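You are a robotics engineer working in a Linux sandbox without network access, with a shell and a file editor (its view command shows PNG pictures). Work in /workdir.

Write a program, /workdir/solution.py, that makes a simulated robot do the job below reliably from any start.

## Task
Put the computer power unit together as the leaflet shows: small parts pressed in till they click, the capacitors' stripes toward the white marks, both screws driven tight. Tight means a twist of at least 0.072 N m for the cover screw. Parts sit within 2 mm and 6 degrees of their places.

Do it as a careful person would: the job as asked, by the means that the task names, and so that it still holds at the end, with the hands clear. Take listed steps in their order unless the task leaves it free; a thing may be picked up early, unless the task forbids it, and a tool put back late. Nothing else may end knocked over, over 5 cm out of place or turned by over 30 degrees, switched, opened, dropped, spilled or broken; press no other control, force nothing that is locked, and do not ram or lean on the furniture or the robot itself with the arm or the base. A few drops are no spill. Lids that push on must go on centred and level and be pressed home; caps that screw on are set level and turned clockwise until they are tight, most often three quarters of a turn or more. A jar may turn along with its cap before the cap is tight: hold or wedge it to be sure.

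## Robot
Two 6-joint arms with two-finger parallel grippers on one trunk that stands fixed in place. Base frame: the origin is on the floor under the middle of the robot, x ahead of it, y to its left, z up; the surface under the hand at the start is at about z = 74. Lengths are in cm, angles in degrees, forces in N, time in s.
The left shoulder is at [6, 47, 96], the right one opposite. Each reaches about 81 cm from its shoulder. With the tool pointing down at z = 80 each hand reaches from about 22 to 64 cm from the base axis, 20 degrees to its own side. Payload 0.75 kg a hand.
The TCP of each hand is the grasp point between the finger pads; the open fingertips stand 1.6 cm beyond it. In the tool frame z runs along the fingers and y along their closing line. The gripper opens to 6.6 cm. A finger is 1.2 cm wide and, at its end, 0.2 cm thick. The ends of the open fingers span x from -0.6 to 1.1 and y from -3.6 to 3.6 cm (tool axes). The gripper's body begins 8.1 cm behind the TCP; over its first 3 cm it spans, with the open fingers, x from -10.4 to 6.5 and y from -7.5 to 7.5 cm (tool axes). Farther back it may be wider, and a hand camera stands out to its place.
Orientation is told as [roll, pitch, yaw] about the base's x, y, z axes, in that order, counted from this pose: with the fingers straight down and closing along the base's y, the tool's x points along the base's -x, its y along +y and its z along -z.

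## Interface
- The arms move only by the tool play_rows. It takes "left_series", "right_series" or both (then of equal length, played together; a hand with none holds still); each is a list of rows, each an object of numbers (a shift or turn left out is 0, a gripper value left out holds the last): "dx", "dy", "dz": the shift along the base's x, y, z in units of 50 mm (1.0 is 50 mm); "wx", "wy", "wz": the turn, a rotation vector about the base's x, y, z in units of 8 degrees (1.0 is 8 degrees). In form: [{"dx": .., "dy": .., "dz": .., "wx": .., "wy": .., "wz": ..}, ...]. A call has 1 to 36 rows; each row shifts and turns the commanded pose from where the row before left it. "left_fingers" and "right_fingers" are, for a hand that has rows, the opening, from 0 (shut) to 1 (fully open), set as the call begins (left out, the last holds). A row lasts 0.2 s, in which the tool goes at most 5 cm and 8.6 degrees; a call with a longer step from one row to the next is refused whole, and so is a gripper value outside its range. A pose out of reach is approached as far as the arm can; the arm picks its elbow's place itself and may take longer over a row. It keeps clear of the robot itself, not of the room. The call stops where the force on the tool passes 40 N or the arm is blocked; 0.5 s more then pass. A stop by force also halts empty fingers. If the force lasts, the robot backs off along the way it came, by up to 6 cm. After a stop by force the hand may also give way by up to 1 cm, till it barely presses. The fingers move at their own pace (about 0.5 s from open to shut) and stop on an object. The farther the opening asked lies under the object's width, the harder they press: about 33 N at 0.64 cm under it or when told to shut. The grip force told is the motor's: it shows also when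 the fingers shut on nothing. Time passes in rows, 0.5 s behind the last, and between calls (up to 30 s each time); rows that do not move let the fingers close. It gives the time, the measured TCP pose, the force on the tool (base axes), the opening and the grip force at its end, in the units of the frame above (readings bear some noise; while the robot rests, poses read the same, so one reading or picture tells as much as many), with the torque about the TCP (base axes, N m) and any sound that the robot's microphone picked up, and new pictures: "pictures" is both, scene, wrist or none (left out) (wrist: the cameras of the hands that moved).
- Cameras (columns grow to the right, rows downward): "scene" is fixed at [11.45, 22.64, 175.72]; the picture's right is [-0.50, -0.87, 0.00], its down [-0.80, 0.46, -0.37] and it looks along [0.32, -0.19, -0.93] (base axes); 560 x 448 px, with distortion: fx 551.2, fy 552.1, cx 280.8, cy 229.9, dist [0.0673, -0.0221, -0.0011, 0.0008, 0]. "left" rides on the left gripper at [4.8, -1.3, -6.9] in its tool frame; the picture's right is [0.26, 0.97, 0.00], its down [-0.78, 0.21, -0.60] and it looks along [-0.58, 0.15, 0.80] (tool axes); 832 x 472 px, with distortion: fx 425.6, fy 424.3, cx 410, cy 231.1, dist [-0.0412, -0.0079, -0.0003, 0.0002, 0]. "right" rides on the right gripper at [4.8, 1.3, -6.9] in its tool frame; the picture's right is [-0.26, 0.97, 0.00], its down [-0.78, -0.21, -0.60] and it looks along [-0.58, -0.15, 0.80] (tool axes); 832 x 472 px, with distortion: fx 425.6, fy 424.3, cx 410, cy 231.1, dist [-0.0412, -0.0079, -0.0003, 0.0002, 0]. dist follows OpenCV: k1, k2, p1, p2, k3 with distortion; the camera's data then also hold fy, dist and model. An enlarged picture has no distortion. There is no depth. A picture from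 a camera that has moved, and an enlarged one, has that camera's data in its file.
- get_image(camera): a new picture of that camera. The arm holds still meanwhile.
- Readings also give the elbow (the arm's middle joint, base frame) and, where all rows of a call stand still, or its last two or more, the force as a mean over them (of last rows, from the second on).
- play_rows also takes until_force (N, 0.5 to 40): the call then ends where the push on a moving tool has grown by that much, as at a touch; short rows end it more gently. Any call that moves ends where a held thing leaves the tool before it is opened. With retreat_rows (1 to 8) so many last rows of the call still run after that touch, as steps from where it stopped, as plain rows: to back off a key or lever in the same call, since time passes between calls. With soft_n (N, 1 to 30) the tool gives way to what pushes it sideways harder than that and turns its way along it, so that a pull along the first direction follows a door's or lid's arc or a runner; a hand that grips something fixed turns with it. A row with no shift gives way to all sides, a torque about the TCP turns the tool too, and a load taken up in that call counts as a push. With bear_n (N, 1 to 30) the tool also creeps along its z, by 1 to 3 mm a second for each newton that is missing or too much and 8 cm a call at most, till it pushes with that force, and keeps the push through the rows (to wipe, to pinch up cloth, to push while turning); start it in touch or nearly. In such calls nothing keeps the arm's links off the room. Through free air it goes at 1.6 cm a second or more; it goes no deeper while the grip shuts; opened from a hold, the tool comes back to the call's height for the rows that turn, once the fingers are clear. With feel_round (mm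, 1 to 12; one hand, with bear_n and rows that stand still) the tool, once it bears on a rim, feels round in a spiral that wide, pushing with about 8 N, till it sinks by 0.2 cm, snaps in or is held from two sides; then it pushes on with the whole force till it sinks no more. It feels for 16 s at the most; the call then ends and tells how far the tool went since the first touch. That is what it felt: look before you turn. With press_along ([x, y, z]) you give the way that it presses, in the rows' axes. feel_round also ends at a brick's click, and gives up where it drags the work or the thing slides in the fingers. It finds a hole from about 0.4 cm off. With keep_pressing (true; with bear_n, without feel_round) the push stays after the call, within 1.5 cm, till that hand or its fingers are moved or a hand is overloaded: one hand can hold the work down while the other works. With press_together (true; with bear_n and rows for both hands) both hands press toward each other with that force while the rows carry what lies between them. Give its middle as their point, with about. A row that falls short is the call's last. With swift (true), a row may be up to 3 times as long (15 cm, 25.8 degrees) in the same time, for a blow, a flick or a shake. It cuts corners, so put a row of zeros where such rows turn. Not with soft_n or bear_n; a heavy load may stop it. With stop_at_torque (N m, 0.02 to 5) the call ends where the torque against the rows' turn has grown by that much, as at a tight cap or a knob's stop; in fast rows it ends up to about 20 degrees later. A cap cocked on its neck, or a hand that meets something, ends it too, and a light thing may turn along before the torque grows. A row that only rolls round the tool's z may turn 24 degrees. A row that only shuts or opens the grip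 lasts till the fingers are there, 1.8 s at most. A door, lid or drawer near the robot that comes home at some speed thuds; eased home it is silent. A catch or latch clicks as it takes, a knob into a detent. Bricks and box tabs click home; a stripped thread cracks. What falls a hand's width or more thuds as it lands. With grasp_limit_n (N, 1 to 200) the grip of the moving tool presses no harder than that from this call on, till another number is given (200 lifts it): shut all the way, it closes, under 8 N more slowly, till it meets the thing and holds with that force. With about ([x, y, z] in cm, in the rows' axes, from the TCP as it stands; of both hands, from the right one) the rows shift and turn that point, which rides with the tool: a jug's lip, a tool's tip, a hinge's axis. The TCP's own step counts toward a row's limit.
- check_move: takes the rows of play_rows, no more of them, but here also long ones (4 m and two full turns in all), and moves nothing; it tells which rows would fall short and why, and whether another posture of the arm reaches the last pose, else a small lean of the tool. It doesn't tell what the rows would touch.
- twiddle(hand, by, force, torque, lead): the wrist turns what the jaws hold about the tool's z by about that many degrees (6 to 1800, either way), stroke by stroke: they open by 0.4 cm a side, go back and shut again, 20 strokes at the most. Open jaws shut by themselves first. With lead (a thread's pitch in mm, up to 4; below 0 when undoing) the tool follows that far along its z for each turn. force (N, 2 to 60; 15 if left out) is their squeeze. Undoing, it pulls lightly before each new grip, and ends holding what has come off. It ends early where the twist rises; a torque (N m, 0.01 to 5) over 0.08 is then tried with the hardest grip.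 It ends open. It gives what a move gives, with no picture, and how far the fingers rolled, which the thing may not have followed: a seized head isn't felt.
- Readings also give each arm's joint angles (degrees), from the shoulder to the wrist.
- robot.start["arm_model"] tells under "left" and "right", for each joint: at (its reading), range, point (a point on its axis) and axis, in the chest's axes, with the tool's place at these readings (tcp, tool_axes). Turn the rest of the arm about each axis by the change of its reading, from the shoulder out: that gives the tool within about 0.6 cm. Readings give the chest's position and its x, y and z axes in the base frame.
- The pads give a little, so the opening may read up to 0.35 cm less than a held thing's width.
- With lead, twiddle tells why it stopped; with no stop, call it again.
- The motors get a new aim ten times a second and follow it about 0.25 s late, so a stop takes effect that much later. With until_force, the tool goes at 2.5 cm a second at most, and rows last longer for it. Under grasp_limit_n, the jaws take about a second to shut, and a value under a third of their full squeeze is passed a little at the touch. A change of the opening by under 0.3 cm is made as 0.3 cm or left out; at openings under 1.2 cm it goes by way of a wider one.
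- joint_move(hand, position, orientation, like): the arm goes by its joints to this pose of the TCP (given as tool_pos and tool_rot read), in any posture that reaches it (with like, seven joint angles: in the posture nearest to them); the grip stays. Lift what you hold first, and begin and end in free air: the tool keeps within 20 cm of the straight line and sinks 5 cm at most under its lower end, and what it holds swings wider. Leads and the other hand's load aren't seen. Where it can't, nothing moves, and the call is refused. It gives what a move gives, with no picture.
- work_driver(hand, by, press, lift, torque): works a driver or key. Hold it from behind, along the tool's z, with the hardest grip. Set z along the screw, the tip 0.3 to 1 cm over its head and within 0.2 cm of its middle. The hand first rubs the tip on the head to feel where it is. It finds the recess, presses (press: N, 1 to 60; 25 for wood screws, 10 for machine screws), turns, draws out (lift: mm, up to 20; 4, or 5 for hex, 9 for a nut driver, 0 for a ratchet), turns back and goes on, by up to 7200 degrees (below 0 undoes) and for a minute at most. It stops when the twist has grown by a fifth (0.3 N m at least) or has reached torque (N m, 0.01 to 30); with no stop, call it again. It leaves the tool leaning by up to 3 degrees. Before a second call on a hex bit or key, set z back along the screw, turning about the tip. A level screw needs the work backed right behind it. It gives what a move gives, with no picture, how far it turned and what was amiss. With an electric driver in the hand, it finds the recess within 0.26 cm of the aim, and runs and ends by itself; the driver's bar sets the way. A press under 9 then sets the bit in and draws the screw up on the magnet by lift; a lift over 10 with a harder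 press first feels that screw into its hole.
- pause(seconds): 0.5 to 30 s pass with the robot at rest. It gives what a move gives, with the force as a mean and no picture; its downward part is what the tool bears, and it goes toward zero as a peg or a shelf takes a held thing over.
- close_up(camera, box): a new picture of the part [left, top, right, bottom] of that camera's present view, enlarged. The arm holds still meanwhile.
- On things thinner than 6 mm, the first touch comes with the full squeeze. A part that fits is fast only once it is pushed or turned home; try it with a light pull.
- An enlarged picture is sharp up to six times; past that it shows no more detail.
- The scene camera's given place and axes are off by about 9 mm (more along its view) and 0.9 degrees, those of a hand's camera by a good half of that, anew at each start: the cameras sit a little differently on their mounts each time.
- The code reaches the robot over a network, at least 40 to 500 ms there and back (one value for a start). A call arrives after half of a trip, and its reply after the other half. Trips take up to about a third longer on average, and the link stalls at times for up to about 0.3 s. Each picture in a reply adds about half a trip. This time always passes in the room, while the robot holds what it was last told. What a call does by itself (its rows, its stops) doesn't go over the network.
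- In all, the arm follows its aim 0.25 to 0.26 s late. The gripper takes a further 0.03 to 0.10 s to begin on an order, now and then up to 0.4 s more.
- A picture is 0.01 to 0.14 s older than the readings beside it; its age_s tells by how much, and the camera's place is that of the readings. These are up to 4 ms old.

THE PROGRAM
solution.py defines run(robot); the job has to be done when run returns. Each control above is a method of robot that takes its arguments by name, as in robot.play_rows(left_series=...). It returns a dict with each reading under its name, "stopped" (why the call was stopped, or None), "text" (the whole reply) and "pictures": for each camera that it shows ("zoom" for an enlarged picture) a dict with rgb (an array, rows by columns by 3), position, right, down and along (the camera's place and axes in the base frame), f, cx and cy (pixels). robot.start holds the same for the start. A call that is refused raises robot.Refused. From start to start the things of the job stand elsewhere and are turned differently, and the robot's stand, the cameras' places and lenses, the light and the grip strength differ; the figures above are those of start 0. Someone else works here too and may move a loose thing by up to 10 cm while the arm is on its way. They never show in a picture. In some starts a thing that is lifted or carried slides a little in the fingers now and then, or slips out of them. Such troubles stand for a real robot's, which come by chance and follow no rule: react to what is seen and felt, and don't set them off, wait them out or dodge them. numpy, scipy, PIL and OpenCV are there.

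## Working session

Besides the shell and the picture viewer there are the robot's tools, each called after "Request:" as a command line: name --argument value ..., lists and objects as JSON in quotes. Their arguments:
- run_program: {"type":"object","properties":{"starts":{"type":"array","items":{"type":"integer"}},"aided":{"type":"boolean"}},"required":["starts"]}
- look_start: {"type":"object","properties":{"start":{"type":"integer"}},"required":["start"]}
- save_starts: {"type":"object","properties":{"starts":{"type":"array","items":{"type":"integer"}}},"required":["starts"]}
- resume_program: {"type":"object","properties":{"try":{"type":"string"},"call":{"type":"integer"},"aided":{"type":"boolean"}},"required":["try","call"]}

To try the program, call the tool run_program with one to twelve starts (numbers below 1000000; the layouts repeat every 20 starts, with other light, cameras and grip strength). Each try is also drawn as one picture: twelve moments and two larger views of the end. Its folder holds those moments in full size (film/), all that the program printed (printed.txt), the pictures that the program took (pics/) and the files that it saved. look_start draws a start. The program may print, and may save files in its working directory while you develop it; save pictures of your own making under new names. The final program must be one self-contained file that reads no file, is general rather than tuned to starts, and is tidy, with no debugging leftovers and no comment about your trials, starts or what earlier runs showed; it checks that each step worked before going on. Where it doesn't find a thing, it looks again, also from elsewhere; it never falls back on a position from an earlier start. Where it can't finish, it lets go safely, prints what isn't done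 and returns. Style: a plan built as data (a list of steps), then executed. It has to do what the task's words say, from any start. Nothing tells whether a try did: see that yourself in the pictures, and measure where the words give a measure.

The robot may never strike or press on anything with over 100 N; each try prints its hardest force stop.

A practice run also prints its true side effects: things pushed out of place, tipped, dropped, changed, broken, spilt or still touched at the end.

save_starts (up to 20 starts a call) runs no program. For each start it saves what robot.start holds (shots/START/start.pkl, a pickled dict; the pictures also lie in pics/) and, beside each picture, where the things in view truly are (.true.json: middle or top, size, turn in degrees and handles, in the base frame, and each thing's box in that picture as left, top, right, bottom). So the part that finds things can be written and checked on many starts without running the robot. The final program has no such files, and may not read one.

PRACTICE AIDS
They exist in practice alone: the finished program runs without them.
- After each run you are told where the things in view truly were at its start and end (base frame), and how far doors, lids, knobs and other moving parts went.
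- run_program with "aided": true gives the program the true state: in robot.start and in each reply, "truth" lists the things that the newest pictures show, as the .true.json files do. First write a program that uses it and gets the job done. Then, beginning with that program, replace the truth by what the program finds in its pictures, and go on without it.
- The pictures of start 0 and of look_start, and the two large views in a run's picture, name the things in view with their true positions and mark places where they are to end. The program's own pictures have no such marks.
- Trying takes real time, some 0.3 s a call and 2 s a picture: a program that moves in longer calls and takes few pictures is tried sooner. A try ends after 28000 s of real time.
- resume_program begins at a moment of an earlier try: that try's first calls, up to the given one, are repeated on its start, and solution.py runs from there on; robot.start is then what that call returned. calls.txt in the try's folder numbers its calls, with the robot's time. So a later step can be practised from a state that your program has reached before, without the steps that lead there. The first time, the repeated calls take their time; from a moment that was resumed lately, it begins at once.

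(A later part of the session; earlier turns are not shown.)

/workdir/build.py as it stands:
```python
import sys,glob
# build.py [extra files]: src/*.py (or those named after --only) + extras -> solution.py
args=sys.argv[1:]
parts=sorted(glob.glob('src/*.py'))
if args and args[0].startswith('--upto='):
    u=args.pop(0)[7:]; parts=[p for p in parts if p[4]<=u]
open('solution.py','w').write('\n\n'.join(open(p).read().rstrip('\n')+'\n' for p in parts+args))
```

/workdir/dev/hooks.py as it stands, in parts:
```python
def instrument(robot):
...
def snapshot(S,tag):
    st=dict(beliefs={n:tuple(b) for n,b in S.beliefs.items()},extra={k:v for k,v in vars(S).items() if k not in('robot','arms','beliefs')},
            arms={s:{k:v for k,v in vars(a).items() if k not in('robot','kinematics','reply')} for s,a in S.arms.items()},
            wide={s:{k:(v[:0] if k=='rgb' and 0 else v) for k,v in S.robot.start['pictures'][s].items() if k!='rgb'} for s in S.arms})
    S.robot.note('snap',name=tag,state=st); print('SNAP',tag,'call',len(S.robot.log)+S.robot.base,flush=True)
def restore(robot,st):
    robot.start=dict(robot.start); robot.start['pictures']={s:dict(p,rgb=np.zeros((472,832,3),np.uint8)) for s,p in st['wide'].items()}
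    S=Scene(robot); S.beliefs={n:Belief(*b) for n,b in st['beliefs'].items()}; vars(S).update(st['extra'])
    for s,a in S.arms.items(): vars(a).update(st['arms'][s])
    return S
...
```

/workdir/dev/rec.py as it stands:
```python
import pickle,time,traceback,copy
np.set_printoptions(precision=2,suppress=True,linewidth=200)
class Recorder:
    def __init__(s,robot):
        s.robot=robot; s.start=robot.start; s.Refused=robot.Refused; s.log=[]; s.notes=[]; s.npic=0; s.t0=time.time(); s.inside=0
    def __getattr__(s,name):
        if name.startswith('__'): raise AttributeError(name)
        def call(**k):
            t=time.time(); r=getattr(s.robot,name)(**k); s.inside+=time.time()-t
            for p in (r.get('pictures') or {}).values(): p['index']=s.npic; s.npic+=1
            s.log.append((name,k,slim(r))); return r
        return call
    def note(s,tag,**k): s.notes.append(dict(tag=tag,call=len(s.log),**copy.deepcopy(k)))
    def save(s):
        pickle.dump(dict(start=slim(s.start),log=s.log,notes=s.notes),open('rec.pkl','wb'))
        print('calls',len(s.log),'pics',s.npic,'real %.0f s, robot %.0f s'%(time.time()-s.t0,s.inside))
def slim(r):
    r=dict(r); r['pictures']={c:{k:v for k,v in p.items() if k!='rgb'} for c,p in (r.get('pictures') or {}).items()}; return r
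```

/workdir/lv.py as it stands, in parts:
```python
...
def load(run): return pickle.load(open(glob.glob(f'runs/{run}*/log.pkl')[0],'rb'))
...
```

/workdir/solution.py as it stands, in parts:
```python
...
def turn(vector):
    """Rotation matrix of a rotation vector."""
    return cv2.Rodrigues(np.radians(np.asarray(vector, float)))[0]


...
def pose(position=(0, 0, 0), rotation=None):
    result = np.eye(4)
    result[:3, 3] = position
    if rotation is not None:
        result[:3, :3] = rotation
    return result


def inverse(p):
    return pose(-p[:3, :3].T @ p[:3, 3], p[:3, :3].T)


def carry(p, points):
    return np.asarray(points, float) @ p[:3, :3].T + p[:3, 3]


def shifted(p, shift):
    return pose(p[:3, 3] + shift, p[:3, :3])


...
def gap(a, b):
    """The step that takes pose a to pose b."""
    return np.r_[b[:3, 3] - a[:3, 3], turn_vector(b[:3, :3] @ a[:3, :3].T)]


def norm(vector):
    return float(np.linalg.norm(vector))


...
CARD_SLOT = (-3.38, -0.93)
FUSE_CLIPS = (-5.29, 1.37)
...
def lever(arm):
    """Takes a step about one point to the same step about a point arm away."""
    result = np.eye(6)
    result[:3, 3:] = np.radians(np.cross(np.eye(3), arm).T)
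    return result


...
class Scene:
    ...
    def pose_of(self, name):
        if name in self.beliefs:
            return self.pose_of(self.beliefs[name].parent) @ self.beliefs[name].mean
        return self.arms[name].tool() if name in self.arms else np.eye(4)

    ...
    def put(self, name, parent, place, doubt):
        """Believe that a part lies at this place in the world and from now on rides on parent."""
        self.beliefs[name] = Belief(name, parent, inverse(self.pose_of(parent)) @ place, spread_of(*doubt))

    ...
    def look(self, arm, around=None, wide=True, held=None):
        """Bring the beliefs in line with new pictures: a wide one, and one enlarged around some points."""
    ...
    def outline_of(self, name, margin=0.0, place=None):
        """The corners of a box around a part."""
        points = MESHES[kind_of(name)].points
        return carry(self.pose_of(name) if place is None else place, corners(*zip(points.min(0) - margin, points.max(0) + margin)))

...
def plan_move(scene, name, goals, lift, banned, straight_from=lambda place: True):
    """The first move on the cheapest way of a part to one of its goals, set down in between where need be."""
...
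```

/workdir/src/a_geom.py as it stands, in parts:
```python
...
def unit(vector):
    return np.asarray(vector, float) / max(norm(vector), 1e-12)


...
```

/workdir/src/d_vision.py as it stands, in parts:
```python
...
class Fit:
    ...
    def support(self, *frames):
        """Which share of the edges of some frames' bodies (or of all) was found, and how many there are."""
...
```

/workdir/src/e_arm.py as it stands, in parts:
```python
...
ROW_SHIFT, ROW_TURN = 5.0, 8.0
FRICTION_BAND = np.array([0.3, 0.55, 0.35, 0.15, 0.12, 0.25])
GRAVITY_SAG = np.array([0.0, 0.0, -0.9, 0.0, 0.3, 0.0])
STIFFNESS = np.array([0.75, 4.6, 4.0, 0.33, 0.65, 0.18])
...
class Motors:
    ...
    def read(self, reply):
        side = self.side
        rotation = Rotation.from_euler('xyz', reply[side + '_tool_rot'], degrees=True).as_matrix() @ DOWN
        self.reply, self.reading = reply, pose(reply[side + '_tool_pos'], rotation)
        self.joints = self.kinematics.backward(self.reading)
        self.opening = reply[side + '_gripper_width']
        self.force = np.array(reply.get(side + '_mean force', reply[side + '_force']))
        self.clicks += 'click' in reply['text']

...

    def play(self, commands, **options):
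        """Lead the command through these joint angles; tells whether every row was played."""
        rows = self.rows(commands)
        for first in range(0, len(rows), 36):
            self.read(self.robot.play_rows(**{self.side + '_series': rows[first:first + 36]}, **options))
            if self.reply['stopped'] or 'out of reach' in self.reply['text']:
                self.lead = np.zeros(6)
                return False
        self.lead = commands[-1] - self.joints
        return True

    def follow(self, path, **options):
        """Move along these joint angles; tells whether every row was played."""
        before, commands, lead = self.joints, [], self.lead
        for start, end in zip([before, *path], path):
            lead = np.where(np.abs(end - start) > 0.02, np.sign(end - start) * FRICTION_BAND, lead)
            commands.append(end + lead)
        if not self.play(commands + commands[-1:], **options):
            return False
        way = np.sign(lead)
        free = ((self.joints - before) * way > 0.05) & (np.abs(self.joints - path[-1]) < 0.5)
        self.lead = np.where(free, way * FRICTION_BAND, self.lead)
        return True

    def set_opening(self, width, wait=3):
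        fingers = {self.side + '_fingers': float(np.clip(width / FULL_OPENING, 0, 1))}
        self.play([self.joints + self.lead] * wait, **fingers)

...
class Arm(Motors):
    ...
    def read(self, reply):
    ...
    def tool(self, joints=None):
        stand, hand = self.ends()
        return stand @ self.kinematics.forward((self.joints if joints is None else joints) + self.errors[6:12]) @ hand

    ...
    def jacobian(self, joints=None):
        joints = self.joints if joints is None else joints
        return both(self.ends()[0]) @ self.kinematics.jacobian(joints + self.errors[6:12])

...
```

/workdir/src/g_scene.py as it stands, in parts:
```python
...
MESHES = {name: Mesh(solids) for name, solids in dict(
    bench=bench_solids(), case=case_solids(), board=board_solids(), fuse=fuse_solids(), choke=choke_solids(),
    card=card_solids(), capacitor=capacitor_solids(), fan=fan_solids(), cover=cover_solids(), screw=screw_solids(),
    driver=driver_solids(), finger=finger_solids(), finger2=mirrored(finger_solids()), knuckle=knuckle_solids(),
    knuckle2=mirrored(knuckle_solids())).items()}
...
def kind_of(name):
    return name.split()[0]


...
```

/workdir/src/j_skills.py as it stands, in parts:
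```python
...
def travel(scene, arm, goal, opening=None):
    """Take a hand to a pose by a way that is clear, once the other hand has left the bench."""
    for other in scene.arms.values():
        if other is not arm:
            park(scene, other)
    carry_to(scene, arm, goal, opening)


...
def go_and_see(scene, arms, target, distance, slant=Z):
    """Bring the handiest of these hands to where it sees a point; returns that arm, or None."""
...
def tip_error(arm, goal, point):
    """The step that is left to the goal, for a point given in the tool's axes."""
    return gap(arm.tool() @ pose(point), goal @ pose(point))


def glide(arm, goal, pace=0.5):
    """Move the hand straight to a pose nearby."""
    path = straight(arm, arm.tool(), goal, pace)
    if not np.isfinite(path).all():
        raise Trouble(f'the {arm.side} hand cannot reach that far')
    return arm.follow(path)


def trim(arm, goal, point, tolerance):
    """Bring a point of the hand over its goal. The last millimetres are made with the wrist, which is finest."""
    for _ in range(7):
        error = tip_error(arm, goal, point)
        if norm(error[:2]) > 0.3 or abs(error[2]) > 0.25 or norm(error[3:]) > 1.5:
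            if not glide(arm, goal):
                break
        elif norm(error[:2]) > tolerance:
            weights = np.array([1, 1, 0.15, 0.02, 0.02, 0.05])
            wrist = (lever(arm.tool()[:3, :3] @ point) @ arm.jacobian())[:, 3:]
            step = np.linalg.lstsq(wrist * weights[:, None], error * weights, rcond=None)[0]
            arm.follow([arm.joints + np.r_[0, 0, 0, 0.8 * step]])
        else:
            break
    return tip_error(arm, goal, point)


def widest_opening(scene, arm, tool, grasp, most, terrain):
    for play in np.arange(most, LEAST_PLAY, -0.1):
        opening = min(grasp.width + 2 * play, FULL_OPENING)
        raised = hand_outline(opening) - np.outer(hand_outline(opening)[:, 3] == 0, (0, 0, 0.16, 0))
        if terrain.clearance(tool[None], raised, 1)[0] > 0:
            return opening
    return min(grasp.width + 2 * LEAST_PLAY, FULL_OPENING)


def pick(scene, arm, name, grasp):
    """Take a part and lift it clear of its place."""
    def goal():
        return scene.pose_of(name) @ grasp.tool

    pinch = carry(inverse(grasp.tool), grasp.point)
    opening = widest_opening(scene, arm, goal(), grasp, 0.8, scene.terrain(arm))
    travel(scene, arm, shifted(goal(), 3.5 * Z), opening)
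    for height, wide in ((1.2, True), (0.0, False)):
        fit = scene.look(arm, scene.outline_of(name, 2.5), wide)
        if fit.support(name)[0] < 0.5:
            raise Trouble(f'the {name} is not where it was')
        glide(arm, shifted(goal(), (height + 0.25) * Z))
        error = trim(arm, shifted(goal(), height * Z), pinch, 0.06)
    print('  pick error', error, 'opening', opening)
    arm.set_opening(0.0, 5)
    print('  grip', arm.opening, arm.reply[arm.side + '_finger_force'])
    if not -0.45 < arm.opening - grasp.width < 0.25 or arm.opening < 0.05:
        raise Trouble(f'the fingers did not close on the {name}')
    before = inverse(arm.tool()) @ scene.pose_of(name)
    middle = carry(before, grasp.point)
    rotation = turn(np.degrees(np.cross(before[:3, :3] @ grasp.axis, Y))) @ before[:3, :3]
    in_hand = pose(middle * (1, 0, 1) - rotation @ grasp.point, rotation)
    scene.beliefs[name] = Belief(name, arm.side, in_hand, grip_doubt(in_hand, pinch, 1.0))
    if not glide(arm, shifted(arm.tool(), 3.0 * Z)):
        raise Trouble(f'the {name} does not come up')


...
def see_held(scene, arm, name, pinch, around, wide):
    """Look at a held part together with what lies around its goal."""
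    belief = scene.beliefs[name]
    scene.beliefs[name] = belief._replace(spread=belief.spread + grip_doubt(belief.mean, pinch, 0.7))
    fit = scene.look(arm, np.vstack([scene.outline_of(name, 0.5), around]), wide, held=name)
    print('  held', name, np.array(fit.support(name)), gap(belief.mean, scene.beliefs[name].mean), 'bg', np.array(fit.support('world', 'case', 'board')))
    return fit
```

View /workdir/v/a.png

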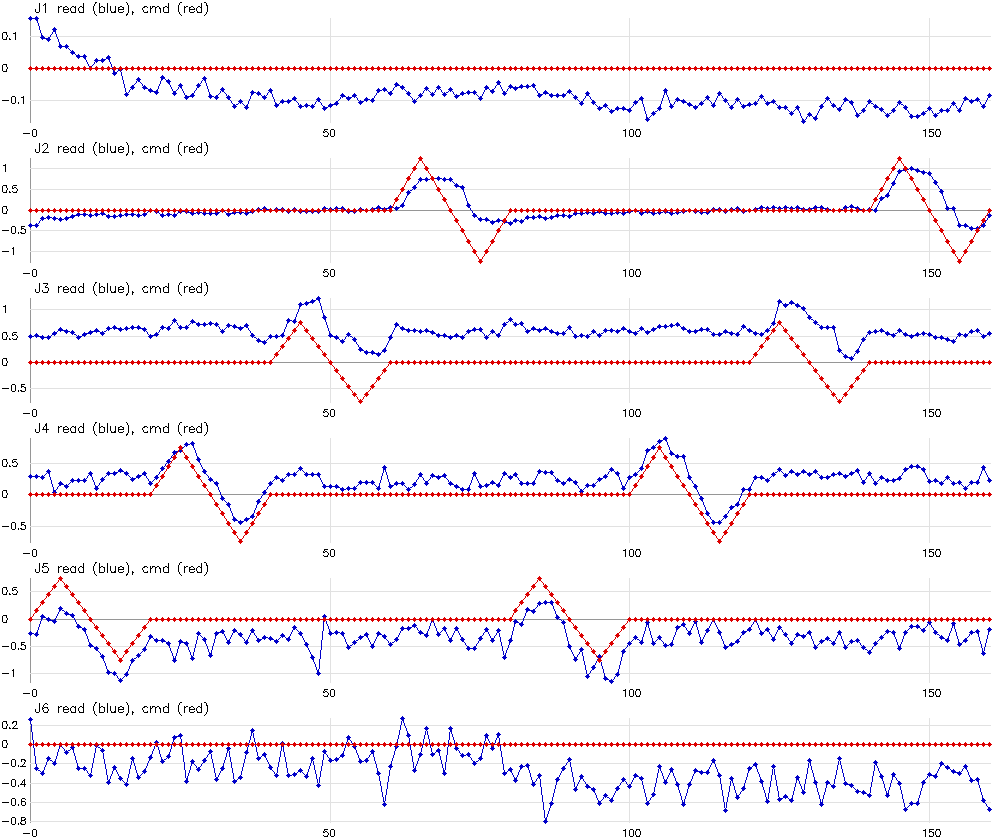

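```bash
cd /workdir
python3 - <<'EOF'
s=open('src/e_arm.py').read()
s=s.replace("FRICTION_BAND = np.array([0.3, 0.55, 0.35, 0.15, 0.12, 0.25])","FRICTION_BAND = np.array([0.2, 0.58, 0.24, 0.06, 0.05, 0.15])\nROCKING = np.array([0, 0, 0, 0, 0, 1.2])")
a=s.index("    def follow(self"); b=s.index("    def set_opening")
s=s[:a]+'''    def follow(self, path, touching=False, **options):
        """Move along these joint angles; tells whether every row was played."""
        band = FRICTION_BAND * (1, norm((self.reading[:3, 3] - self.kinematics.shoulder)[:2]) / 50, 1, 1, 1, 1)
        lead, way, commands = self.lead, np.zeros(6), []
        last = turned = self.joints
        for joints in path:
            now = np.where(np.abs(joints - last) > 0.03, np.sign(joints - last), 0)
            turned = np.where(now * way < 0, last, turned)
            way, last = np.where(now, now, way), np.where(now, joints, last)
            lead = np.where(now, now * np.maximum(band, now * lead), lead)
            commands.append(joints + lead)
        if not self.play(commands + commands[-1:], **options):
            return False
        if not touching:
            self.lead = np.where((self.joints - turned) * way > 0.1, way * band, self.lead)
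        return True

'''+s[b:]
s=s.replace('''    def play(self, commands, **options):
        """Lead the command through these joint angles; tells whether every row was played."""
        rows = self.rows(commands)
''','''    def play(self, commands, fine=False, **options):
        """Lead the command through these joint angles; tells whether every row was played.

        The robot ignores steps under about a millimetre, so fine moves rock the hand a little as they go.
        """
        if fine:
            commands = [q + ROCKING * (-1)**k for k, q in enumerate(commands + commands[-1:])] + commands[-1:]
        rows = self.rows(commands)
''')
open('src/e_arm.py','w').write(s)
s=open('src/j_skills.py').read()
a=s.index("def trim("); b=s.index("def widest_opening")
s=s[:a]+'''def inch(arm, step, point, shoulder, rows=1, **options):
    """Make a small step with the wrist, which is finest, and with the shoulder if told; the other joints stay stuck."""
    used, weights = [1, 3, 4, 5][not shoulder:], np.array([1, 1, 1 if shoulder else 0.1, 0.02, 0.02, 0.05])
    effect, change = lever(arm.tool()[:3, :3] @ point) @ arm.jacobian(), np.zeros(6)
    change[used] = np.linalg.lstsq(effect[:, used] * weights[:, None], step * weights, rcond=None)[0]
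    return arm.follow([arm.joints + change * (k + 1) / rows for k in range(rows)], fine=True, **options)


def trim(arm, goal, point, tolerance, height=0.25):
    """Bring a point of the hand to its goal, within a tolerance sideways and another in height."""
    for _ in range(10):
        error = tip_error(arm, goal, point)
        if norm(error[:2]) > 0.6 or abs(error[2]) > 1.5 or norm(error[3:]) > 2.0:
            glide(arm, goal)
        elif norm(error[:2]) > tolerance or abs(error[2]) > height:
            inch(arm, 0.85 * error, point, abs(error[2]) > height, 1 + int(abs(error[2]) / 0.3))
        else:
            break
    print('    trim', _, tip_error(arm, goal, point))
    return tip_error(arm, goal, point)


def bearing(arm, point, force):
    """The lead of the joints that makes a point of the hand push down with a force."""
    effect = lever(arm.tool()[:3, :3] @ point) @ arm.jacobian()
    return -np.degrees(effect[2]) * force / 100 / STIFFNESS


'''+s[b:]
s=s.replace('''        glide(arm, shifted(goal(), (height + 0.25) * Z))
        error = trim(arm, shifted(goal(), height * Z), pinch, 0.06)
''','''        if height:
            glide(arm, shifted(goal(), (height + 0.2) * Z))
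            trim(arm, shifted(goal(), height * Z), pinch, 0.15, 0.4)
        else:
            trim(arm, shifted(goal(), (tip_error(arm, goal(), pinch) * -1)[2] * Z), pinch, 0.07)
            error = trim(arm, goal(), pinch, 0.08, 0.12)
''')
open('src/j_skills.py','w').write(s)
EOF
cat > dev/mk.py <<'EOF'
"""mk.py RUN SNAPNAME xN.py : build a solution.py that resumes from a snapshot (STATE is embedded)."""
import sys,pickle,glob,base64,zlib,subprocess
run,name,x=sys.argv[1:4]
R=pickle.load(open(sorted(glob.glob(f'/workdir/runs/{run}*'))[0]+'/rec.pkl','rb'))
n=[n for n in R['notes'] if n['tag']=='snap' and n['name']==name][-1]
base=R.get('base',0)+n['call']
open('/workdir/dev/state.py','w').write('import base64,zlib\nSTATE=pickle.loads(zlib.decompress(base64.b64decode(%r)))\nRecorder.base=%d\n'%(base64.b64encode(zlib.compress(pickle.dumps(n['state']))),base))
subprocess.run(['python3','build.py','dev/rec.py','dev/hooks.py','dev/state.py',x],cwd='/workdir'); print('resume at call',base)
EOF
sed -i "s/pickle.dump(dict(start=slim(s.start),/pickle.dump(dict(base=s.base,start=slim(s.start),/" dev/rec.py
cat > dev/x9.py <<'EOF'
def run(robot):
    robot=Recorder(robot); instrument(robot)
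    try:
        S=restore(robot,STATE)
        spin=lambda p,n:[p@pose(rotation=turn(k*360/n*Z)) for k in range(n)]
        for name,seats,rim in (('fuse',spin(pose((*FUSE_CLIPS,1.1)),2),0.6),('card',spin(pose((*CARD_SLOT,0.1)),2),0.65)):
            G=S.pose_of('board')@np.array(seats)
            m,c=plan_move(S,name,G,2.0,[]); a=m.arm; pinch=carry(inverse(m.grasp.tool),m.grasp.point)
            seat=inverse(S.pose_of('board'))@m.target; print(name,a.side,c,m.final,'lean',np.degrees(np.arccos(-(m.target@m.grasp.tool)[2,2])))
            pick(S,a,name,m.grasp); see_held(S,a,name,pinch,np.zeros((0,3)),True)
            snapshot(S,'picked '+name)
            goal=lambda dz: shifted(S.pose_of('board')@seat,dz*Z)@inverse(S.beliefs[name].mean)
            pt=lambda: S.beliefs[name].mean[:3,3]
            around=lambda: S.outline_of(name,1.5,S.pose_of('board')@seat)
            travel(S,a,goal(rim+2.0)); see_held(S,a,name,pinch,around(),True)
            glide(a,goal(rim+0.6)); trim(a,goal(rim+0.4),pt(),0.15); see_held(S,a,name,pinch,around(),False); trim(a,goal(rim+0.4),pt(),0.05,0.3)
            ok=inch(a,tip_error(a,goal(0),pt()),pt(),True,6,touching=True); print('down',ok,tip_error(a,goal(0),pt()),a.force,a.clicks)
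            q0=a.joints+a.lead; b=bearing(a,pinch,1.0); c0=a.clicks
            for F in (4,8,12,16,20,25,30):
                ok=a.play([q0+b*F]*3); print(F,ok,tip_error(a,goal(0),pt()),a.force,a.clicks,[l for l in a.reply['text'].split('\n') if not l.startswith(('left','right','time','chest'))])
                if not ok or a.clicks>c0: break
            a.play([q0]*3); print(0,tip_error(a,goal(0),pt()),a.force)
            see_held(S,a,name,pinch,around(),False); print('rel',gap(S.pose_of('board')@seat,S.pose_of(name)))
            a.set_opening(m.grasp.width+0.7); S.put(name,'board',S.pose_of(name),(.1,.1,.1,2,2,2)); glide(a,shifted(a.tool(),4*Z)); S.look(a,S.outline_of(name,1.5))
            print('rel',gap(S.pose_of('board')@seat,S.pose_of(name))); snapshot(S,name)
    except Exception: traceback.print_exc()
    robot.save()
EOF
python3 dev/mk.py 014 board dev/x9.py
```

```text
resume at call 138
```

Request:
resume_program --try "014_start0" --call 138

```text
start 0: the program ran to its end; ended at 382 s after 81 calls; force stops 0; side effects: none; picture: runs/018_start0/film.png
truly, at the start (base frame, cm): supply board middle [48.5, 22.6, 78.6], turned -90.0 degrees; case fan middle [35.4, 37.4, 79.2], turned 164.0 degrees; supply cover middle [47.4, -17.9, 79.8], turned 69.0 degrees; ceramic fuse middle [31.0, 22.5, 76.3], turned -90.0 degrees; copper choke middle [43.6, 37.6, 75.8], turned -58.0 degrees; control card middle [31.0, 32.0, 77.8], turned -90.0 degrees; capacitor middle [32.5, -3.2, 76.3], turned 76.0 degrees; capacitor middle [52.4, 41.1, 76.3], turned -55.0 degrees; cover screw middle [37.7, -4.1, 75.5], turned -167.0 degrees; cover screw middle [35.2, -19.8, 75.5], turned 155.0 degrees; cross screwdriver middle [33.8,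 -25.9, 85.4], turned -115.0 degrees; steel supply case middle [43.5, 5.4, 79.3], turned -90.0 degrees; brown work board middle [42.5, 5.5, 78.3], turned -90.0 degrees; power unit leaflet middle [72.1, 3.7, 87.3], turned -86.0 degrees
truly, at the end (base frame, cm): supply board middle [43.4, 6.2, 78.3], turned -90.0 degrees; case fan middle [35.4, 37.4, 79.2], turned 164.0 degrees; supply cover middle [47.4, -17.9, 79.8], turned 69.0 degrees; ceramic fuse middle [38.1, 7.6, 77.4], turned -90.0 degrees; copper choke middle [43.6, 37.6, 75.8], turned -58.0 degrees; control card middle [40.0, 5.2, 78.8], turned 90.0 degrees; capacitor middle [32.5, -3.2, 76.3], turned 76.0 degrees; capacitor middle [52.4, 41.1, 76.3], turned -55.0 degrees; cover screw middle [37.7, -4.1, 75.5], turned -167.0 degrees; cover screw middle [35.2, -19.8, 75.5], turned 155.0 degrees; steel supply case middle [43.5, 5.4, 79.3], turned -90.0 degrees; brown work board middle [42.5, 5.5, 78.3], turned -90.0 degrees; power unit leaflet middle [72.1, 3.7, 87.3], turned -86.0 degrees; cross screwdriver middle [33.8, -25.9, 85.4], turned -115.0 degrees
5  0.07  0.04  0.03 -0.03]
  held fuse [ 0.73 75.8 ] [ 0.03  0.   -0.04 -0.03  0.78 -0.16] bg [  0.78 794.9 ]
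    trim 0 [-0.01  0.01  0.06 -0.76 -0.03 -0.24]
down True [-0.06 -0.05 -0.38 -0.94 -0.33  0.55] [-7.9 10.3  6.1] 0
4 True [-0.06 -0.04 -0.33 -0.94 -0.43  0.44] [-3.71  3.9   9.78] 0 []
8 True [-0.04 -0.04 -0.12 -0.85 -0.32  0.44] [ 0.24 -0.48 12.29] 0 []
12 True [-0.05 -0.04 -0.08 -0.75 -0.32  0.34] [ 2.36 -2.51 14.97] 0 ['heard: snap']
16 True [-0.05 -0.03  0.05 -0.65 -0.22  0.33] [ 3.43 -5.6  19.41] 0 []
20 True [-0.04 -0.03  0.05 -0.65 -0.22  0.33] [-1.18  1.32 22.31] 0 []
25 True [-0.05 -0.03  0.1  -0.56 -0.11  0.33] [ 4.45 -6.47 27.18] 0 []
30 True [-0.04 -0.03  0.11 -0.56 -0.11  0.33] [ 0.44 -0.65 28.19] 0 []
0 [-0.04 -0.05  0.09 -0.65 -0.31  0.33] [-6.04  7.37  3.73]
  held fuse [ 0.88 76.95] [-0.05  0.01 -0.01 -0.04 -2.22  0.02] bg [  0.78 698.85]
rel [ 0.06 -0.04 -0.07 -1.77  0.3  -0.14]
rel [ 0.04  0.   -0.05 -2.46  0.24 -0.35]
SNAP fuse call 176
card left 0.6366361821864972 True lean 7.193989500102023
    trim 0 [-0.01 -0.07 -0.21 -0.39 -0.11  0.1 ]
    trim 3 [0.04 0.   0.19 0.14 0.11 0.19]
    trim 3 [ 0.05 -0.02  0.02 -0.17 -0.26  0.13]
  pick error [ 0.05 -0.02  0.02 -0.17 -0.26  0.13] opening 2.12
  grip 0.41 33.0
  held card [  0.7  208.15] [ 0.03  0.04  0.03 -0.64 -0.03 -0.1 ] bg [  0.81 451.5 ]
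SNAP picked card call 191
  held card [  0.7  201.75] [ 0.   -0.02  0.03  0.36  0.26  0.34] bg [   0.73 1652.4 ]
    trim 2 [ 0.01 -0.08  0.24 -0.13  0.08  0.75]
  held card [ 0.73 99.3 ] [-0.01 -0.    0.    0.1  -0.15  0.07] bg [  0.71 813.25]
    trim 6 [ 0.02 -0.    0.14 -0.07  0.59  0.29]
down True [-0.06  0.12 -0.22  0.12  0.59  0.07] [-7.5  9.6  3.9] 0
4 True [-0.08  0.14 -0.2   0.12  0.69  0.06] [ 0.13 -0.27  7.95] 0 []
8 True [-0.05  0.14 -0.13  0.12  0.69  0.06] [-1.71  2.59  9.99] 0 ['heard: snap']
12 True [-0.06  0.15 -0.12  0.12  0.69  0.06] [ 5.42 -5.11 15.5 ] 0 []
16 True [-0.07  0.14 -0.12  0.01  0.79 -0.05] [ 0.69 -0.33 17.75] 0 []
20 True [-0.07  0.14 -0.12  0.01  0.79 -0.05] [ 0.18 -0.38 19.91] 0 []
25 True [-0.08  0.12 -0.1  -0.19  0.98  0.03] [-1.68  2.69 23.76] 0 []
30 True [-0.08  0.11 -0.1  -0.19  0.98  0.13] [ 8.03 -9.31 29.68] 0 []
0 [-0.07  0.09 -0.12  0.02  0.69 -0.04] [ 6.66 -7.96  3.46]
  held card [ 0.68 86.3 ] [ 0.03  0.04  0.01 -0.57  0.23  0.04] bg [  0.69 780.35]
rel [ 0.   -0.06  0.07 -0.57 -0.32  0.03]
rel [-0.01 -0.04  0.06 -0.76  0.13 -0.17]
SNAP card call 219
calls 81 pics 22 real 141 s, robot 134 s
```

```bash
cd /workdir && export OMP_NUM_THREADS=1 OPENBLAS_NUM_THREADS=1 && head -12 runs/018_start0/printed.txt; ls runs/018_start0/pics | head -30 | tr '\n' ' '; cat src/h_search.py; sed -n 1,45p src/b_mesh.py
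```

```text
fuse left 0.6005607750332888 True lean 0.5078475528203438
    trim 3 [-0.   -0.03  0.09  0.61  0.35 -0.08]
    trim 0 [-0.02 -0.01  0.    0.63  0.25 -0.03]
    trim 5 [-0.   -0.06 -0.01  0.51 -0.01 -0.36]
  pick error [-0.   -0.06 -0.01  0.51 -0.01 -0.36] opening 2.22
  grip 0.51 32.8
  held fuse [  0.69 139.45] [-0.04  0.01  0.05 -0.02 -1.86  0.48] bg [  0.77 645.  ]
SNAP picked fuse call 156
  held fuse [  0.66 127.25] [ 0.01  0.   -0.01 -0.01 -0.23 -0.12] bg [   0.77 1740.95]
    trim 1 [ 0.01  0.05  0.07  0.04  0.03 -0.03]
  held fuse [ 0.73 75.8 ] [ 0.03  0.   -0.04 -0.03  0.78 -0.16] bg [  0.78 794.9 ]
    trim 0 [-0.01  0.01  0.06 -0.76 -0.03 -0.24]
169_zoom.json 169_zoom.png 173_left.json 173_left.png 174_zoom.json 174_zoom.png 179_zoom.json 179_zoom.png 188_left.json 188_left.png 189_zoom.json 189_zoom.png 192_left.json 192_left.png 193_zoom.json 193_zoom.png 196_zoom.json 196_zoom.png 207_zoom.json 207_zoom.png 210_left.json 210_left.png 211_zoom.json 211_zoom.png 214_left.json 214_left.png 215_zoom.json 215_zoom.png 217_zoom.json 217_zoom.png # ---------------------------------------------------------------- finding loose parts


def lying(kind, rotation):
    """The pose in which a part rests on the bench, turned like this, with its middle over the origin."""
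    points, middle = MESHES[kind].points @ rotation.T, rotation @ MESHES[kind].middle
    return pose((-middle[0], -middle[1], -points[:, 2].min()), rotation)


UPRIGHT = np.eye(3)
LETTERING = (-13.0, 0.8, 8.5)
# The paint that gives each loose part away, and the ways in which it can rest.
LOOSE = {
    'cover': ('slate', [lying('cover', UPRIGHT)]),
    'fan': ('black', [lying('fan', UPRIGHT)]),
    'capacitor': ('blue', [lying('capacitor', turn(90 * X)), lying('capacitor', UPRIGHT)]),
    'choke': ('copper', [lying('choke', turn(94 * X)), lying('choke', UPRIGHT)]),
    'screw': ('zinc', [lying('screw', turn(80 * X))]),
}
TONE_WIDTHS = {'brown': (0.4, 0.1, 0.04), 'copper': (0.45, 0.35, 0.16), 'blue': (0.45, 0.25, 0.09),
               'orange': (0.6, 0.3, 0.12), 'black': (0.5, 0.11, 0.04), 'slate': (0.55, 0.11, 0.04)}
Sighting = namedtuple('Sighting', 'match area support edges belief')


def is_big(kind):
    return MESHES[kind].radius > 4


def has_paint(indices, *paints):
    return np.isin(indices, [list(PAINTS).index(paint) for paint in paints])


def widened(mask, size):
    return cv2.dilate(mask.astype(np.uint8), np.ones((size, size), np.uint8)) > 0


class Evidence:
    """How much better than the bare bench or table each paint explains the pixels of a view."""

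    def __init__(self, drawing, poses):
        self.view, self.poses, self.maps = drawing.view, poses, {}
        ground = self.view.on_level(poses, np.indices(drawing.paint.shape)[::-1].transpose(1, 2, 0), 0.0)
        beyond = np.maximum(np.abs(ground[..., 0]) - 15, np.abs(ground[..., 1]) - 38)
        bench, table = has_paint(drawing.paint, 'brown', 'line'), has_paint(drawing.paint, 'table') & (beyond < 18)
        self.bare = ~widened(~(bench | table), 5) & ~widened(drawing.hidden, 15)
        cast = self.usual(self.view.tones, bench, tones(PAINTS['brown'][:3])) - tones(PAINTS['brown'][:3])
        self.tones = self.view.tones - cast
        grey = self.usual(self.tones, table & (beyond < 5) & (ground[..., 0] > -15), tones((175, 175, 170)))
        self.ground = np.where(bench, self.likelihood('brown'), self.likeness(grey, (0.25, 0.1, 0.04)))
        printed = (np.abs(ground[..., 0] - LETTERING[0]) < LETTERING[1]) & (np.abs(ground[..., 1]) < LETTERING[2])
        self.weights = np.float32(self.bare * np.where(printed, 0.4, 1.0))

    def usual(self, image, region, default):
        values = image[region & self.bare][::7]
        return np.median(values, 0) if len(values) > 70 else default

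    def likeness(self, tone, widths):
        misses = (self.tones - tone) / np.float32(widths)
        return np.log(np.exp(-0.5 * np.einsum('ijk,ijk->ij', misses, misses)) + 0.03)

    def likelihood(self, paint):
        return self.likeness(tones(PAINTS[paint][:3]), TONE_WIDTHS.get(paint, (0.7, 0.13, 0.05)))

    def of(self, paint):
        """From -1, where a pixel is surely bare, to 1, where it surely has this paint."""
        if paint not in self.maps:
            self.maps[paint] = np.float32(np.clip((self.likelihood(paint) - self.ground) / 2.5, -1, 1) * self.weights)
        return self.maps[paint]

    def hot_spots(self, kind, rest, count):
        """Places on the bench where much of a part's main paint shows."""
        mesh = MESHES[kind]
        height = carry(rest, mesh.middle)[2] * (1.2 if is_big(kind) else 1.0)
        ground = corners(np.arange(-17, 17, 0.2), np.arange(-40, 42, 0.2), [height]).reshape(170, -1, 3)
        pixels = self.view.project(self.poses, ground)
        seen = np.maximum(look_up(self.of(LOOSE[kind][0]), pixels), -0.2) * self.view.holds(pixels)
        heat = cv2.GaussianBlur(seen, (0, 0), 1.7 * mesh.radius)
        spots = []
        for _ in range(count):
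            _, peak, _, (column, row) = cv2.minMaxLoc(heat)
            if peak > 0.1:
                spots.append(ground[row, column] * (1, 1, 0))
            cv2.circle(heat, (column, row), int(6 * mesh.radius), -1, -1)
        return spots

    def cover(self, kind, places):
        """For each of a stack of poses: how much of a part's outline has its paints, in square cm."""
        mesh = MESHES[kind]
        points, face, area = surface_points(mesh, 260)
        local = inverse(self.view.camera(self.poses)) @ places
        turned = np.swapaxes(local[:, :3, :3], 1, 2)
        points = points @ turned + local[:, None, :3, 3]
        facing = -np.einsum('ijk,ijk->ij', mesh.normals[face] @ turned, points) / np.linalg.norm(points, axis=2)
        pixels = self.view.pixels(points)
        total = np.zeros(len(places))
        for paint in np.unique(mesh.paint[face]):
            mine = mesh.paint[face] == paint
            seen = look_up(self.of(list(PAINTS)[paint]), pixels[:, mine]) * self.view.holds(pixels[:, mine])
            total += area * (seen * np.maximum(facing[:, mine], 0)).sum(1)
        return total

    def best_place(self, kind, rest, spot, yaws):
        """The pose near a spot in which a part best fills what shows there."""
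        reach, yaws = 0.6 * MESHES[kind].radius, np.asarray(yaws, float)
        for sweep in (12.0, 4.0, 0.0):
            shifts = spot + corners(*[np.linspace(-reach, reach, 7)] * 2, [0])
            places = np.repeat([pose(rotation=turn(yaw * Z)) @ rest for yaw in yaws], len(shifts), 0)
            places[:, :3, 3] += np.tile(shifts, (len(yaws), 1))
            scores = self.cover(kind, places)
            best = int(np.argmax(scores))
            spot, reach = shifts[best % len(shifts)], reach / 3
            yaws = yaws[best // len(shifts)] + np.linspace(-sweep, sweep, 7)
        return places[best]


def agreement(fit, evidence, name):
    """How well the pixels that a part covers bear out its paints (-1 to 1), and their area in square cm."""
    drawing = next(drawing for drawing in fit.drawings if drawing.view is evidence.view)
    mine = (drawing.owner == [body.frame for body in drawing.bodies].index(name)) & evidence.bare
    total = sum(evidence.of(list(PAINTS)[paint])[mine & (drawing.paint == paint)].sum() for paint in np.unique(drawing.paint[mine]))
    return total / max(evidence.weights[mine].sum(), 1), float(np.square(drawing.depth[mine] / drawing.view.f).sum())


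def resting_doubt(kind):
    return (1, 1, 0.04, 0.3, 0.3, 8) if is_big(kind) else (0.3, 0.3, 0.06, 4, 4, 10)


def evidence_in(scene, view, without=()):
    poses = scene.poses()
    return Evidence(Drawing(view, scene.bodies(without), poses), poses)


def sightings(scene, evidence, name, rest, spot):
    """The ways in which a part may rest near a spot, each fitted to the picture, the best first."""
    kind, found = kind_of(name), []
    others = [body._replace(blind=body.frame != 'world') for body in scene.bodies([name])]
    for yaws in np.arange(0, 180 if kind == 'cover' else 360, 15).reshape(2, -1):
        place = evidence.best_place(kind, rest, spot, yaws)
        belief = Belief(name, 'world', place, spread_of(*resting_doubt(kind)))
        fit = Fit([evidence.view], others + [Body(MESHES[kind], name)], {**evidence.poses, name: place}, [belief])
        if is_big(kind):
            fit.search(name, spread_of(1, 1, 0.01, 0.1, 0.1, 8), (8, 4), 600).refine(8)
        fit.refine(5, 3)
        match, area = agreement(fit, evidence, name)
        found.append(Sighting(match, area, *fit.support(name), fit.belief(name)))
    return sorted(found, key=merit, reverse=True)


def merit(sighting):
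    return sighting.match * sighting.area * sighting.support


def plausible(sighting, kind, strict):
    middle = carry(sighting.belief.mean, MESHES[kind].middle)
    enough = sighting.area > (0.45 if strict else 0.2) * MESHES[kind].radius**2 * (0.5 if is_big(kind) else 1.0)
    return (enough and abs(middle[0]) < 19 and abs(middle[1]) < 42 and sighting.match > (0.55 if strict else 0.4)
            and sighting.support > (0.66 if strict else 0.5) and sighting.edges > (35 if strict else 6))


def spot_part(scene, arm, view, name):
    """Look for a missing part in a view, and confirm it enlarged; tells whether it was found."""
    kind, evidence = kind_of(name), evidence_in(scene, view)
    rests = LOOSE[kind][1]
    hunches = [sightings(scene, evidence, name, rest, spot)[0] for rest in rests
               for spot in evidence.hot_spots(kind, rest, 2 if is_big(kind) else 4)]
    tried = []
    for hunch in sorted(hunches, key=merit, reverse=True):
        spot = carry(hunch.belief.mean, MESHES[kind].middle) * (1, 1, 0)
        if not plausible(hunch, kind, False) or any(norm(spot - other) < 1.5 for other in tried):
            continue
        tried.append(spot)
        close = evidence_in(scene, scene.view(arm, scene.outline_of(name, 2.0, hunch.belief.mean)))
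        best = max((sightings(scene, close, name, rest, spot)[0] for rest in rests), key=merit)
        if plausible(best, kind, True):
            scene.beliefs[name] = best.belief._replace(spread=best.belief.spread + spread_of(0.15, 0.15, 0.02, 0.5, 0.5, 1))
            return True
    return False
from scipy.spatial import ConvexHull

# ---------------------------------------------------------------- shapes
# A solid is (vertices, triangles, paint). A paint is a colour and whether it
# looks alike in every light, which bare metal does not.

PAINTS = {
    'brown': (100, 79, 66, True), 'grey': (160, 160, 160, True), 'black': (30, 30, 31, True),
    'slate': (62, 62, 66, True), 'ochre': (160, 115, 45, True), 'yellow': (205, 170, 30, True),
    'ivory': (205, 200, 182, True), 'white': (215, 215, 215, True), 'blue': (34, 46, 88, True),
    'green': (40, 95, 50, True), 'orange': (215, 105, 45, True), 'red': (170, 35, 30, True),
    'copper': (145, 114, 42, True), 'line': (135, 115, 98, True), 'table': (140, 140, 138, False),
    'steel': (150, 150, 150, False), 'brass': (170, 125, 40, False), 'hole': (60, 55, 50, False),
    'silver': (150, 145, 140, False), 'zinc': (112, 108, 104, False), 'label': (125, 122, 115, False),
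}


def hull(points, paint):
    points = np.asarray(points, float)
    shell = ConvexHull(points)
    faces = shell.simplices.copy()
    a, b, c = (points[faces[:, k]] for k in range(3))
    inward = np.einsum('ij,ij->i', np.cross(b - a, c - a), shell.equations[:, :3]) < 0
    faces[inward] = faces[inward, ::-1]
    return [(points, faces, paint)]


def corners(xs, ys, zs):
    return np.array([(x, y, z) for x in xs for y in ys for z in zs], float)


CUBE_FACES = hull(corners((0, 1), (0, 1), (0, 1)), None)[0][1]


def box(xs, ys, zs, paint):
    return [(corners(xs, ys, zs), CUBE_FACES, paint)]


def rounded_box(xs, ys, zs, radius, paint):
    spans = np.array([xs, ys, zs], float)
    core = corners(*(spans + [radius, -radius]))
    fan = np.array([X, Y, Z, unit(X + Y), unit(X + Z), unit(Y + Z), unit(X + Y + Z)])
    return hull(np.vstack([c + radius * fan * s for c, s in zip(core, corners(*[(-1, 1)] * 3))]), paint)
```

```bash
cd /workdir && sed -i "s/self.clicks += 'click' in reply\['text'\]/self.clicks += 'snap' in reply['text'] or 'click' in reply['text']/" src/e_arm.py && cat > dev/x10.py <<'EOF'
def run(robot):
    robot=Recorder(robot); instrument(robot)
    try:
        S=restore(robot,STATE)
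        for name in ('capacitor 1','choke','fan','capacitor 2','screw 2'):
            P=S.pose_of(name); mid=carry(P,MESHES[kind_of(name)].middle); ax=P[:3,1] if name=='fan' else P[:3,2]; ax=unit(ax*(1,1,0)); sd=np.cross(Z,ax)
            for sl in (Z,Z+ax,Z-ax,Z+sd,Z-sd)[:3 if name=='fan' else 5]:
                a=go_and_see(S,list(S.arms.values()),mid,22 if name=='fan' else 14,sl)
                if a is None: print('no view',name); continue
                f=S.look(a,S.outline_of(name,0.6)); print(name,a.side,robot.npic-1,np.array(f.support(name)),carry(S.pose_of(name),MESHES[kind_of(name)].middle))
    except Exception: traceback.print_exc()
    robot.save()
EOF
python3 dev/mk.py 018 card dev/x10.py; cat dev/tune.py | head -70; cat dev/ortho.py
```

```text
resume at call 219
# tunes the float literals of src/c_models.py against a list of Fit objects (bodies carry mesh.name)
import re
SRC='/workdir/src/c_models.py'
def literals(text):
    """groups: (function name, line number, abs value) -> list of (start,end)"""
    groups={}; fn=None; pos=0
    for ln,line in enumerate(text.split('\n')):
        m=re.match(r'def (\w+)',line)
        if m: fn=m.group(1)
        elif re.match(r'[A-Z_, ]+ =',line): fn='global'
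        if '#' not in line and '"""' not in line:
            for m in re.finditer(r'(?<![\w.])\d+\.\d+(?![\w.])',line):
                v=float(m.group())
                if v>0.025 and fn and len(m.group().split('.')[1])<3: groups.setdefault((fn,ln,v),[]).append((pos+m.start(),pos+m.end()))
        pos+=len(line)+1
    return groups
def subst(text,groups,vals,fmt=repr):
    ed=sorted((s,e,v) for g,v in zip(groups.values(),vals) for s,e in g)
    out='';last=0
    for s,e,v in ed: out+=text[last:s]+fmt(v); last=e
    return out+text[last:]
def solids_of(g,name):
    if name[-1]=='2': return mirrored(g[name[:-1]+'_solids']())
    return g[name+'_solids']()
def make(text,names):
    g=dict(globals()); exec(text,g); M={}
    for n in names: M[n]=Mesh(solids_of(g,n)); M[n].name=n
    return M
def points_of(text,names):
    g=dict(globals()); exec(text,g)
    return {n:np.vstack([s[0] for s in solids_of(g,n)]) for n in names}
def remesh(f,M):
    for o in [f]+f.views: o.bodies=[x._replace(mesh=M[x.mesh.name]) if hasattr(x.mesh,'name') else x for x in o.bodies]
def tune(fits,which,reaches,sd=0.2,write=True,keep=()):
    text=open(SRC).read(); G=literals(text); keys=list(G)
    names=sorted({b.mesh.name for f in fits for o in [f]+f.views for b in o.bodies if hasattr(b.mesh,'name')})
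    v0=np.array([k[2] for k in keys]); v=v0.copy()
    base=points_of(text,names); D={n:{} for n in names}; free=[]
    for i,k in enumerate(keys):
        if not (k[0]=='global' or k[0].replace('_solids','') in which) or k[2] in keep: continue
        u=v0.copy(); u[i]+=0.004
        cand=names if k[0]=='global' else [n for n in names if n.rstrip('2')==k[0].replace('_solids','')]
        P=points_of(subst(text,G,[float(x) for x in u]),cand); used=False
        for n in cand:
            d=(P[n]-base[n])/0.004
            if np.abs(d).max()>1e-6: D[n][len(free)]=d; used=True
        if used: free.append(i)
    m=len(free); D={n:(np.array(list(d)),np.array(list(d.values()))) for n,d in D.items() if d}
    where={s:j for j,i in enumerate(free) for s,e in G[keys[i]]}; ends={e:j for j,i in enumerate(free) for s,e in G[keys[i]]}
    pairs={(ends[e],where[s]) for e in ends for s in (e+2,e+3) if s in where and text[e:s] in (', ',', -') and ends[e]!=where[s] and abs(v0[free[ends[e]]]-v0[free[where[s]]])<0.31}
    for reach in reaches:
        M=make(subst(text,G,[float(x) for x in v]),names)
        S=np.eye(m)/sd**2; b=(v0-v)[free]/sd**2; sup=[]
        for i,j in pairs:
            r=np.zeros(m); r[i]=1; r[j]=-1; w=1/(0.002 if reach>4 else 0.012)**2; S+=w*np.outer(r,r); b+=w*r*(r@(v0-v)[free])
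        for f in fits:
            remesh(f,M)
            f.draw().settle(5); sup.append(f.support()[0])
            H,g=f.equations(None); A=np.zeros((m,m)); B=np.zeros((m,len(g))); a=np.zeros(m)
            for d in f.drawings:
                r=max(2,reach*d.view.f/950); d.trust=d.trust*((d.trust>0.5)|(reach<=6)); d.match(f.poses,r); h2,g2=d.pull(f.poses,f.names,max(0.8,r/2.5)); H=H+h2; g=g+g2
                world,local,at=d.locate(f.poses)
                ac=np.einsum('ij,ijk->ik',d.normal,d.drift(f.poses,local)); Jx=np.hstack([d.share(n)[:,None]*np.c_[ac,np.radians(np.cross(world-f.poses[n][:3,3],ac))] for n in f.names])
                axes=d.view.camera(f.poses)[:3,:3].T
                pull=np.einsum('ij,ijk->ik',d.normal,axes[:2]-(local[:,:2]/local[:,2:])[:,:,None]*axes[2])*(d.view.f/local[:,2:])
                Jp=np.zeros((len(at),m))
                for k,body in enumerate(d.bodies):
                    n=getattr(body.mesh,'name',None); mine=np.flatnonzero(d.body==k)
                    if n not in D or not len(mine): continue
                    e=body.mesh.edges[d.edge[mine]]; t=d.part[mine][None,:,None]
def ortho(view,poses,origin,xr,yr,z,res=60,grid=1.0):
    """picture: up = +x, left = +y ; coordinates relative to origin"""
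    xs=np.arange(xr[1],xr[0],-1/res); ys=np.arange(yr[1],yr[0],-1/res)
    P=np.stack(np.broadcast_arrays(xs[:,None],ys[None,:],z),-1)+origin
    uv=view.project(poses,P).astype(np.float32)
    im=cv2.remap(view.rgb,uv,None,cv2.INTER_CUBIC)
    im=(255*(im/255.)**0.75).astype(np.uint8)
    ov=im.copy()
    for x in np.arange(np.ceil(xr[0]/grid)*grid,xr[1],grid):
        r=int(round((xr[1]-x)*res)); cv2.line(ov,(0,r),(im.shape[1],r),(0,255,255),1); cv2.putText(im,'%g'%x,(2,r-2),0,0.4,(255,0,255),1);cv2.putText(ov,'%g'%x,(2,r-2),0,0.4,(255,0,255),1)
    for y in np.arange(np.ceil(yr[0]/grid)*grid,yr[1],grid):
        c=int(round((yr[1]-y)*res)); cv2.line(ov,(c,0),(c,im.shape[0]),(0,255,255),1); cv2.putText(im,'%g'%y,(c+2,12),0,0.4,(255,0,255),1);cv2.putText(ov,'%g'%y,(c+2,12),0,0.4,(255,0,255),1)
    return cv2.addWeighted(im,0.75,ov,0.25,0)
def overlay(dr,poses,up=1,wire=False):
    im=(255*(dr.view.rgb/255.)**0.8).astype(np.uint8)
    if up!=1: im=cv2.resize(im,None,fx=up,fy=up,interpolation=cv2.INTER_CUBIC)
    at=dr.locate(poses)[2]
    for k,p in enumerate(at):
        good=dr.fit is not None and dr.fit[k]>0.5
        cv2.circle(im,tuple(int(round(v*16)) for v in ((p+0.5)*up-0.5)),14,(0,255,0) if good else (255,0,255),-1,cv2.LINE_AA,4)
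    return im
```

Request:
resume_program --try "018_start0" --call 219

```text
start 0: the program ran to its end; ended at 445 s after 41 calls; force stops 0; side effects: none; picture: runs/019_start0/film.png
truly, at the start (base frame, cm): supply board middle [48.5, 22.6, 78.6], turned -90.0 degrees; case fan middle [35.4, 37.4, 79.2], turned 164.0 degrees; supply cover middle [47.4, -17.9, 79.8], turned 69.0 degrees; ceramic fuse middle [31.0, 22.5, 76.3], turned -90.0 degrees; copper choke middle [43.6, 37.6, 75.8], turned -58.0 degrees; control card middle [31.0, 32.0, 77.8], turned -90.0 degrees; capacitor middle [32.5, -3.2, 76.3], turned 76.0 degrees; capacitor middle [52.4, 41.1, 76.3], turned -55.0 degrees; cover screw middle [37.7, -4.1, 75.5], turned -167.0 degrees; cover screw middle [35.2, -19.8, 75.5], turned 155.0 degrees; cross screwdriver middle [33.8, -25.9, 85.4], turned -115.0 degrees; steel supply case middle [43.5, 5.4, 79.3], turned -90.0 degrees; brown work board middle [42.5, 5.5, 78.3], turned -90.0 degrees; power unit leaflet middle [72.1, 3.7, 87.3], turned -86.0 degrees
truly, at the end (base frame, cm): supply board middle [43.4, 6.2, 78.3], turned -90.0 degrees; case fan middle [35.4, 37.4, 79.2], turned 164.0 degrees; supply cover middle [47.4, -17.9, 79.8], turned 69.0 degrees; ceramic fuse middle [38.1, 7.6, 77.4], turned -90.0 degrees; copper choke middle [43.6, 37.6, 75.8], turned -58.0 degrees; control card middle [40.0, 5.2, 78.8], turned 90.0 degrees; capacitor middle [32.5, -3.2, 76.3], turned 76.0 degrees; capacitor middle [52.4, 41.1, 76.3], turned -55.0 degrees; cover screw middle [37.7, -4.1, 75.5], turned -167.0 degrees; cover screw middle [35.2, -19.8, 75.5], turned 155.0 degrees; steel supply case middle [43.5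, 5.4, 79.3], turned -90.0 degrees; brown work board middle [42.5, 5.5, 78.3], turned -90.0 degrees; cross screwdriver middle [33.8, -25.9, 85.4], turned -115.0 degrees; power unit leaflet middle [72.1, 3.7, 87.3], turned -86.0 degrees
no view capacitor 1
no view capacitor 1
no view capacitor 1
no view capacitor 1
no view capacitor 1
choke left 1 [  0.74 350.15] [ 1.07 32.07  0.63]
choke left 3 [  0.78 350.4 ] [ 1.07 32.06  0.62]
choke left 5 [  0.7 337.2] [ 1.07 32.07  0.61]
choke left 7 [  0.75 449.1 ] [ 1.07 32.08  0.61]
choke left 9 [  0.75 370.9 ] [ 1.08 32.08  0.61]
no view fan
no view fan
no view fan
no view capacitor 2
no view capacitor 2
no view capacitor 2
no view capacitor 2
no view capacitor 2
screw 2 left 11 [  0.81 145.6 ] [-4.82 -9.57  0.41]
no view screw 2
screw 2 left 13 [  0.83 175.7 ] [-4.82 -9.57  0.41]
screw 2 left 15 [  0.82 189.7 ] [-4.82 -9.56  0.4 ]
no view screw 2
calls 41 pics 16 real 42 s, robot 36 s
```

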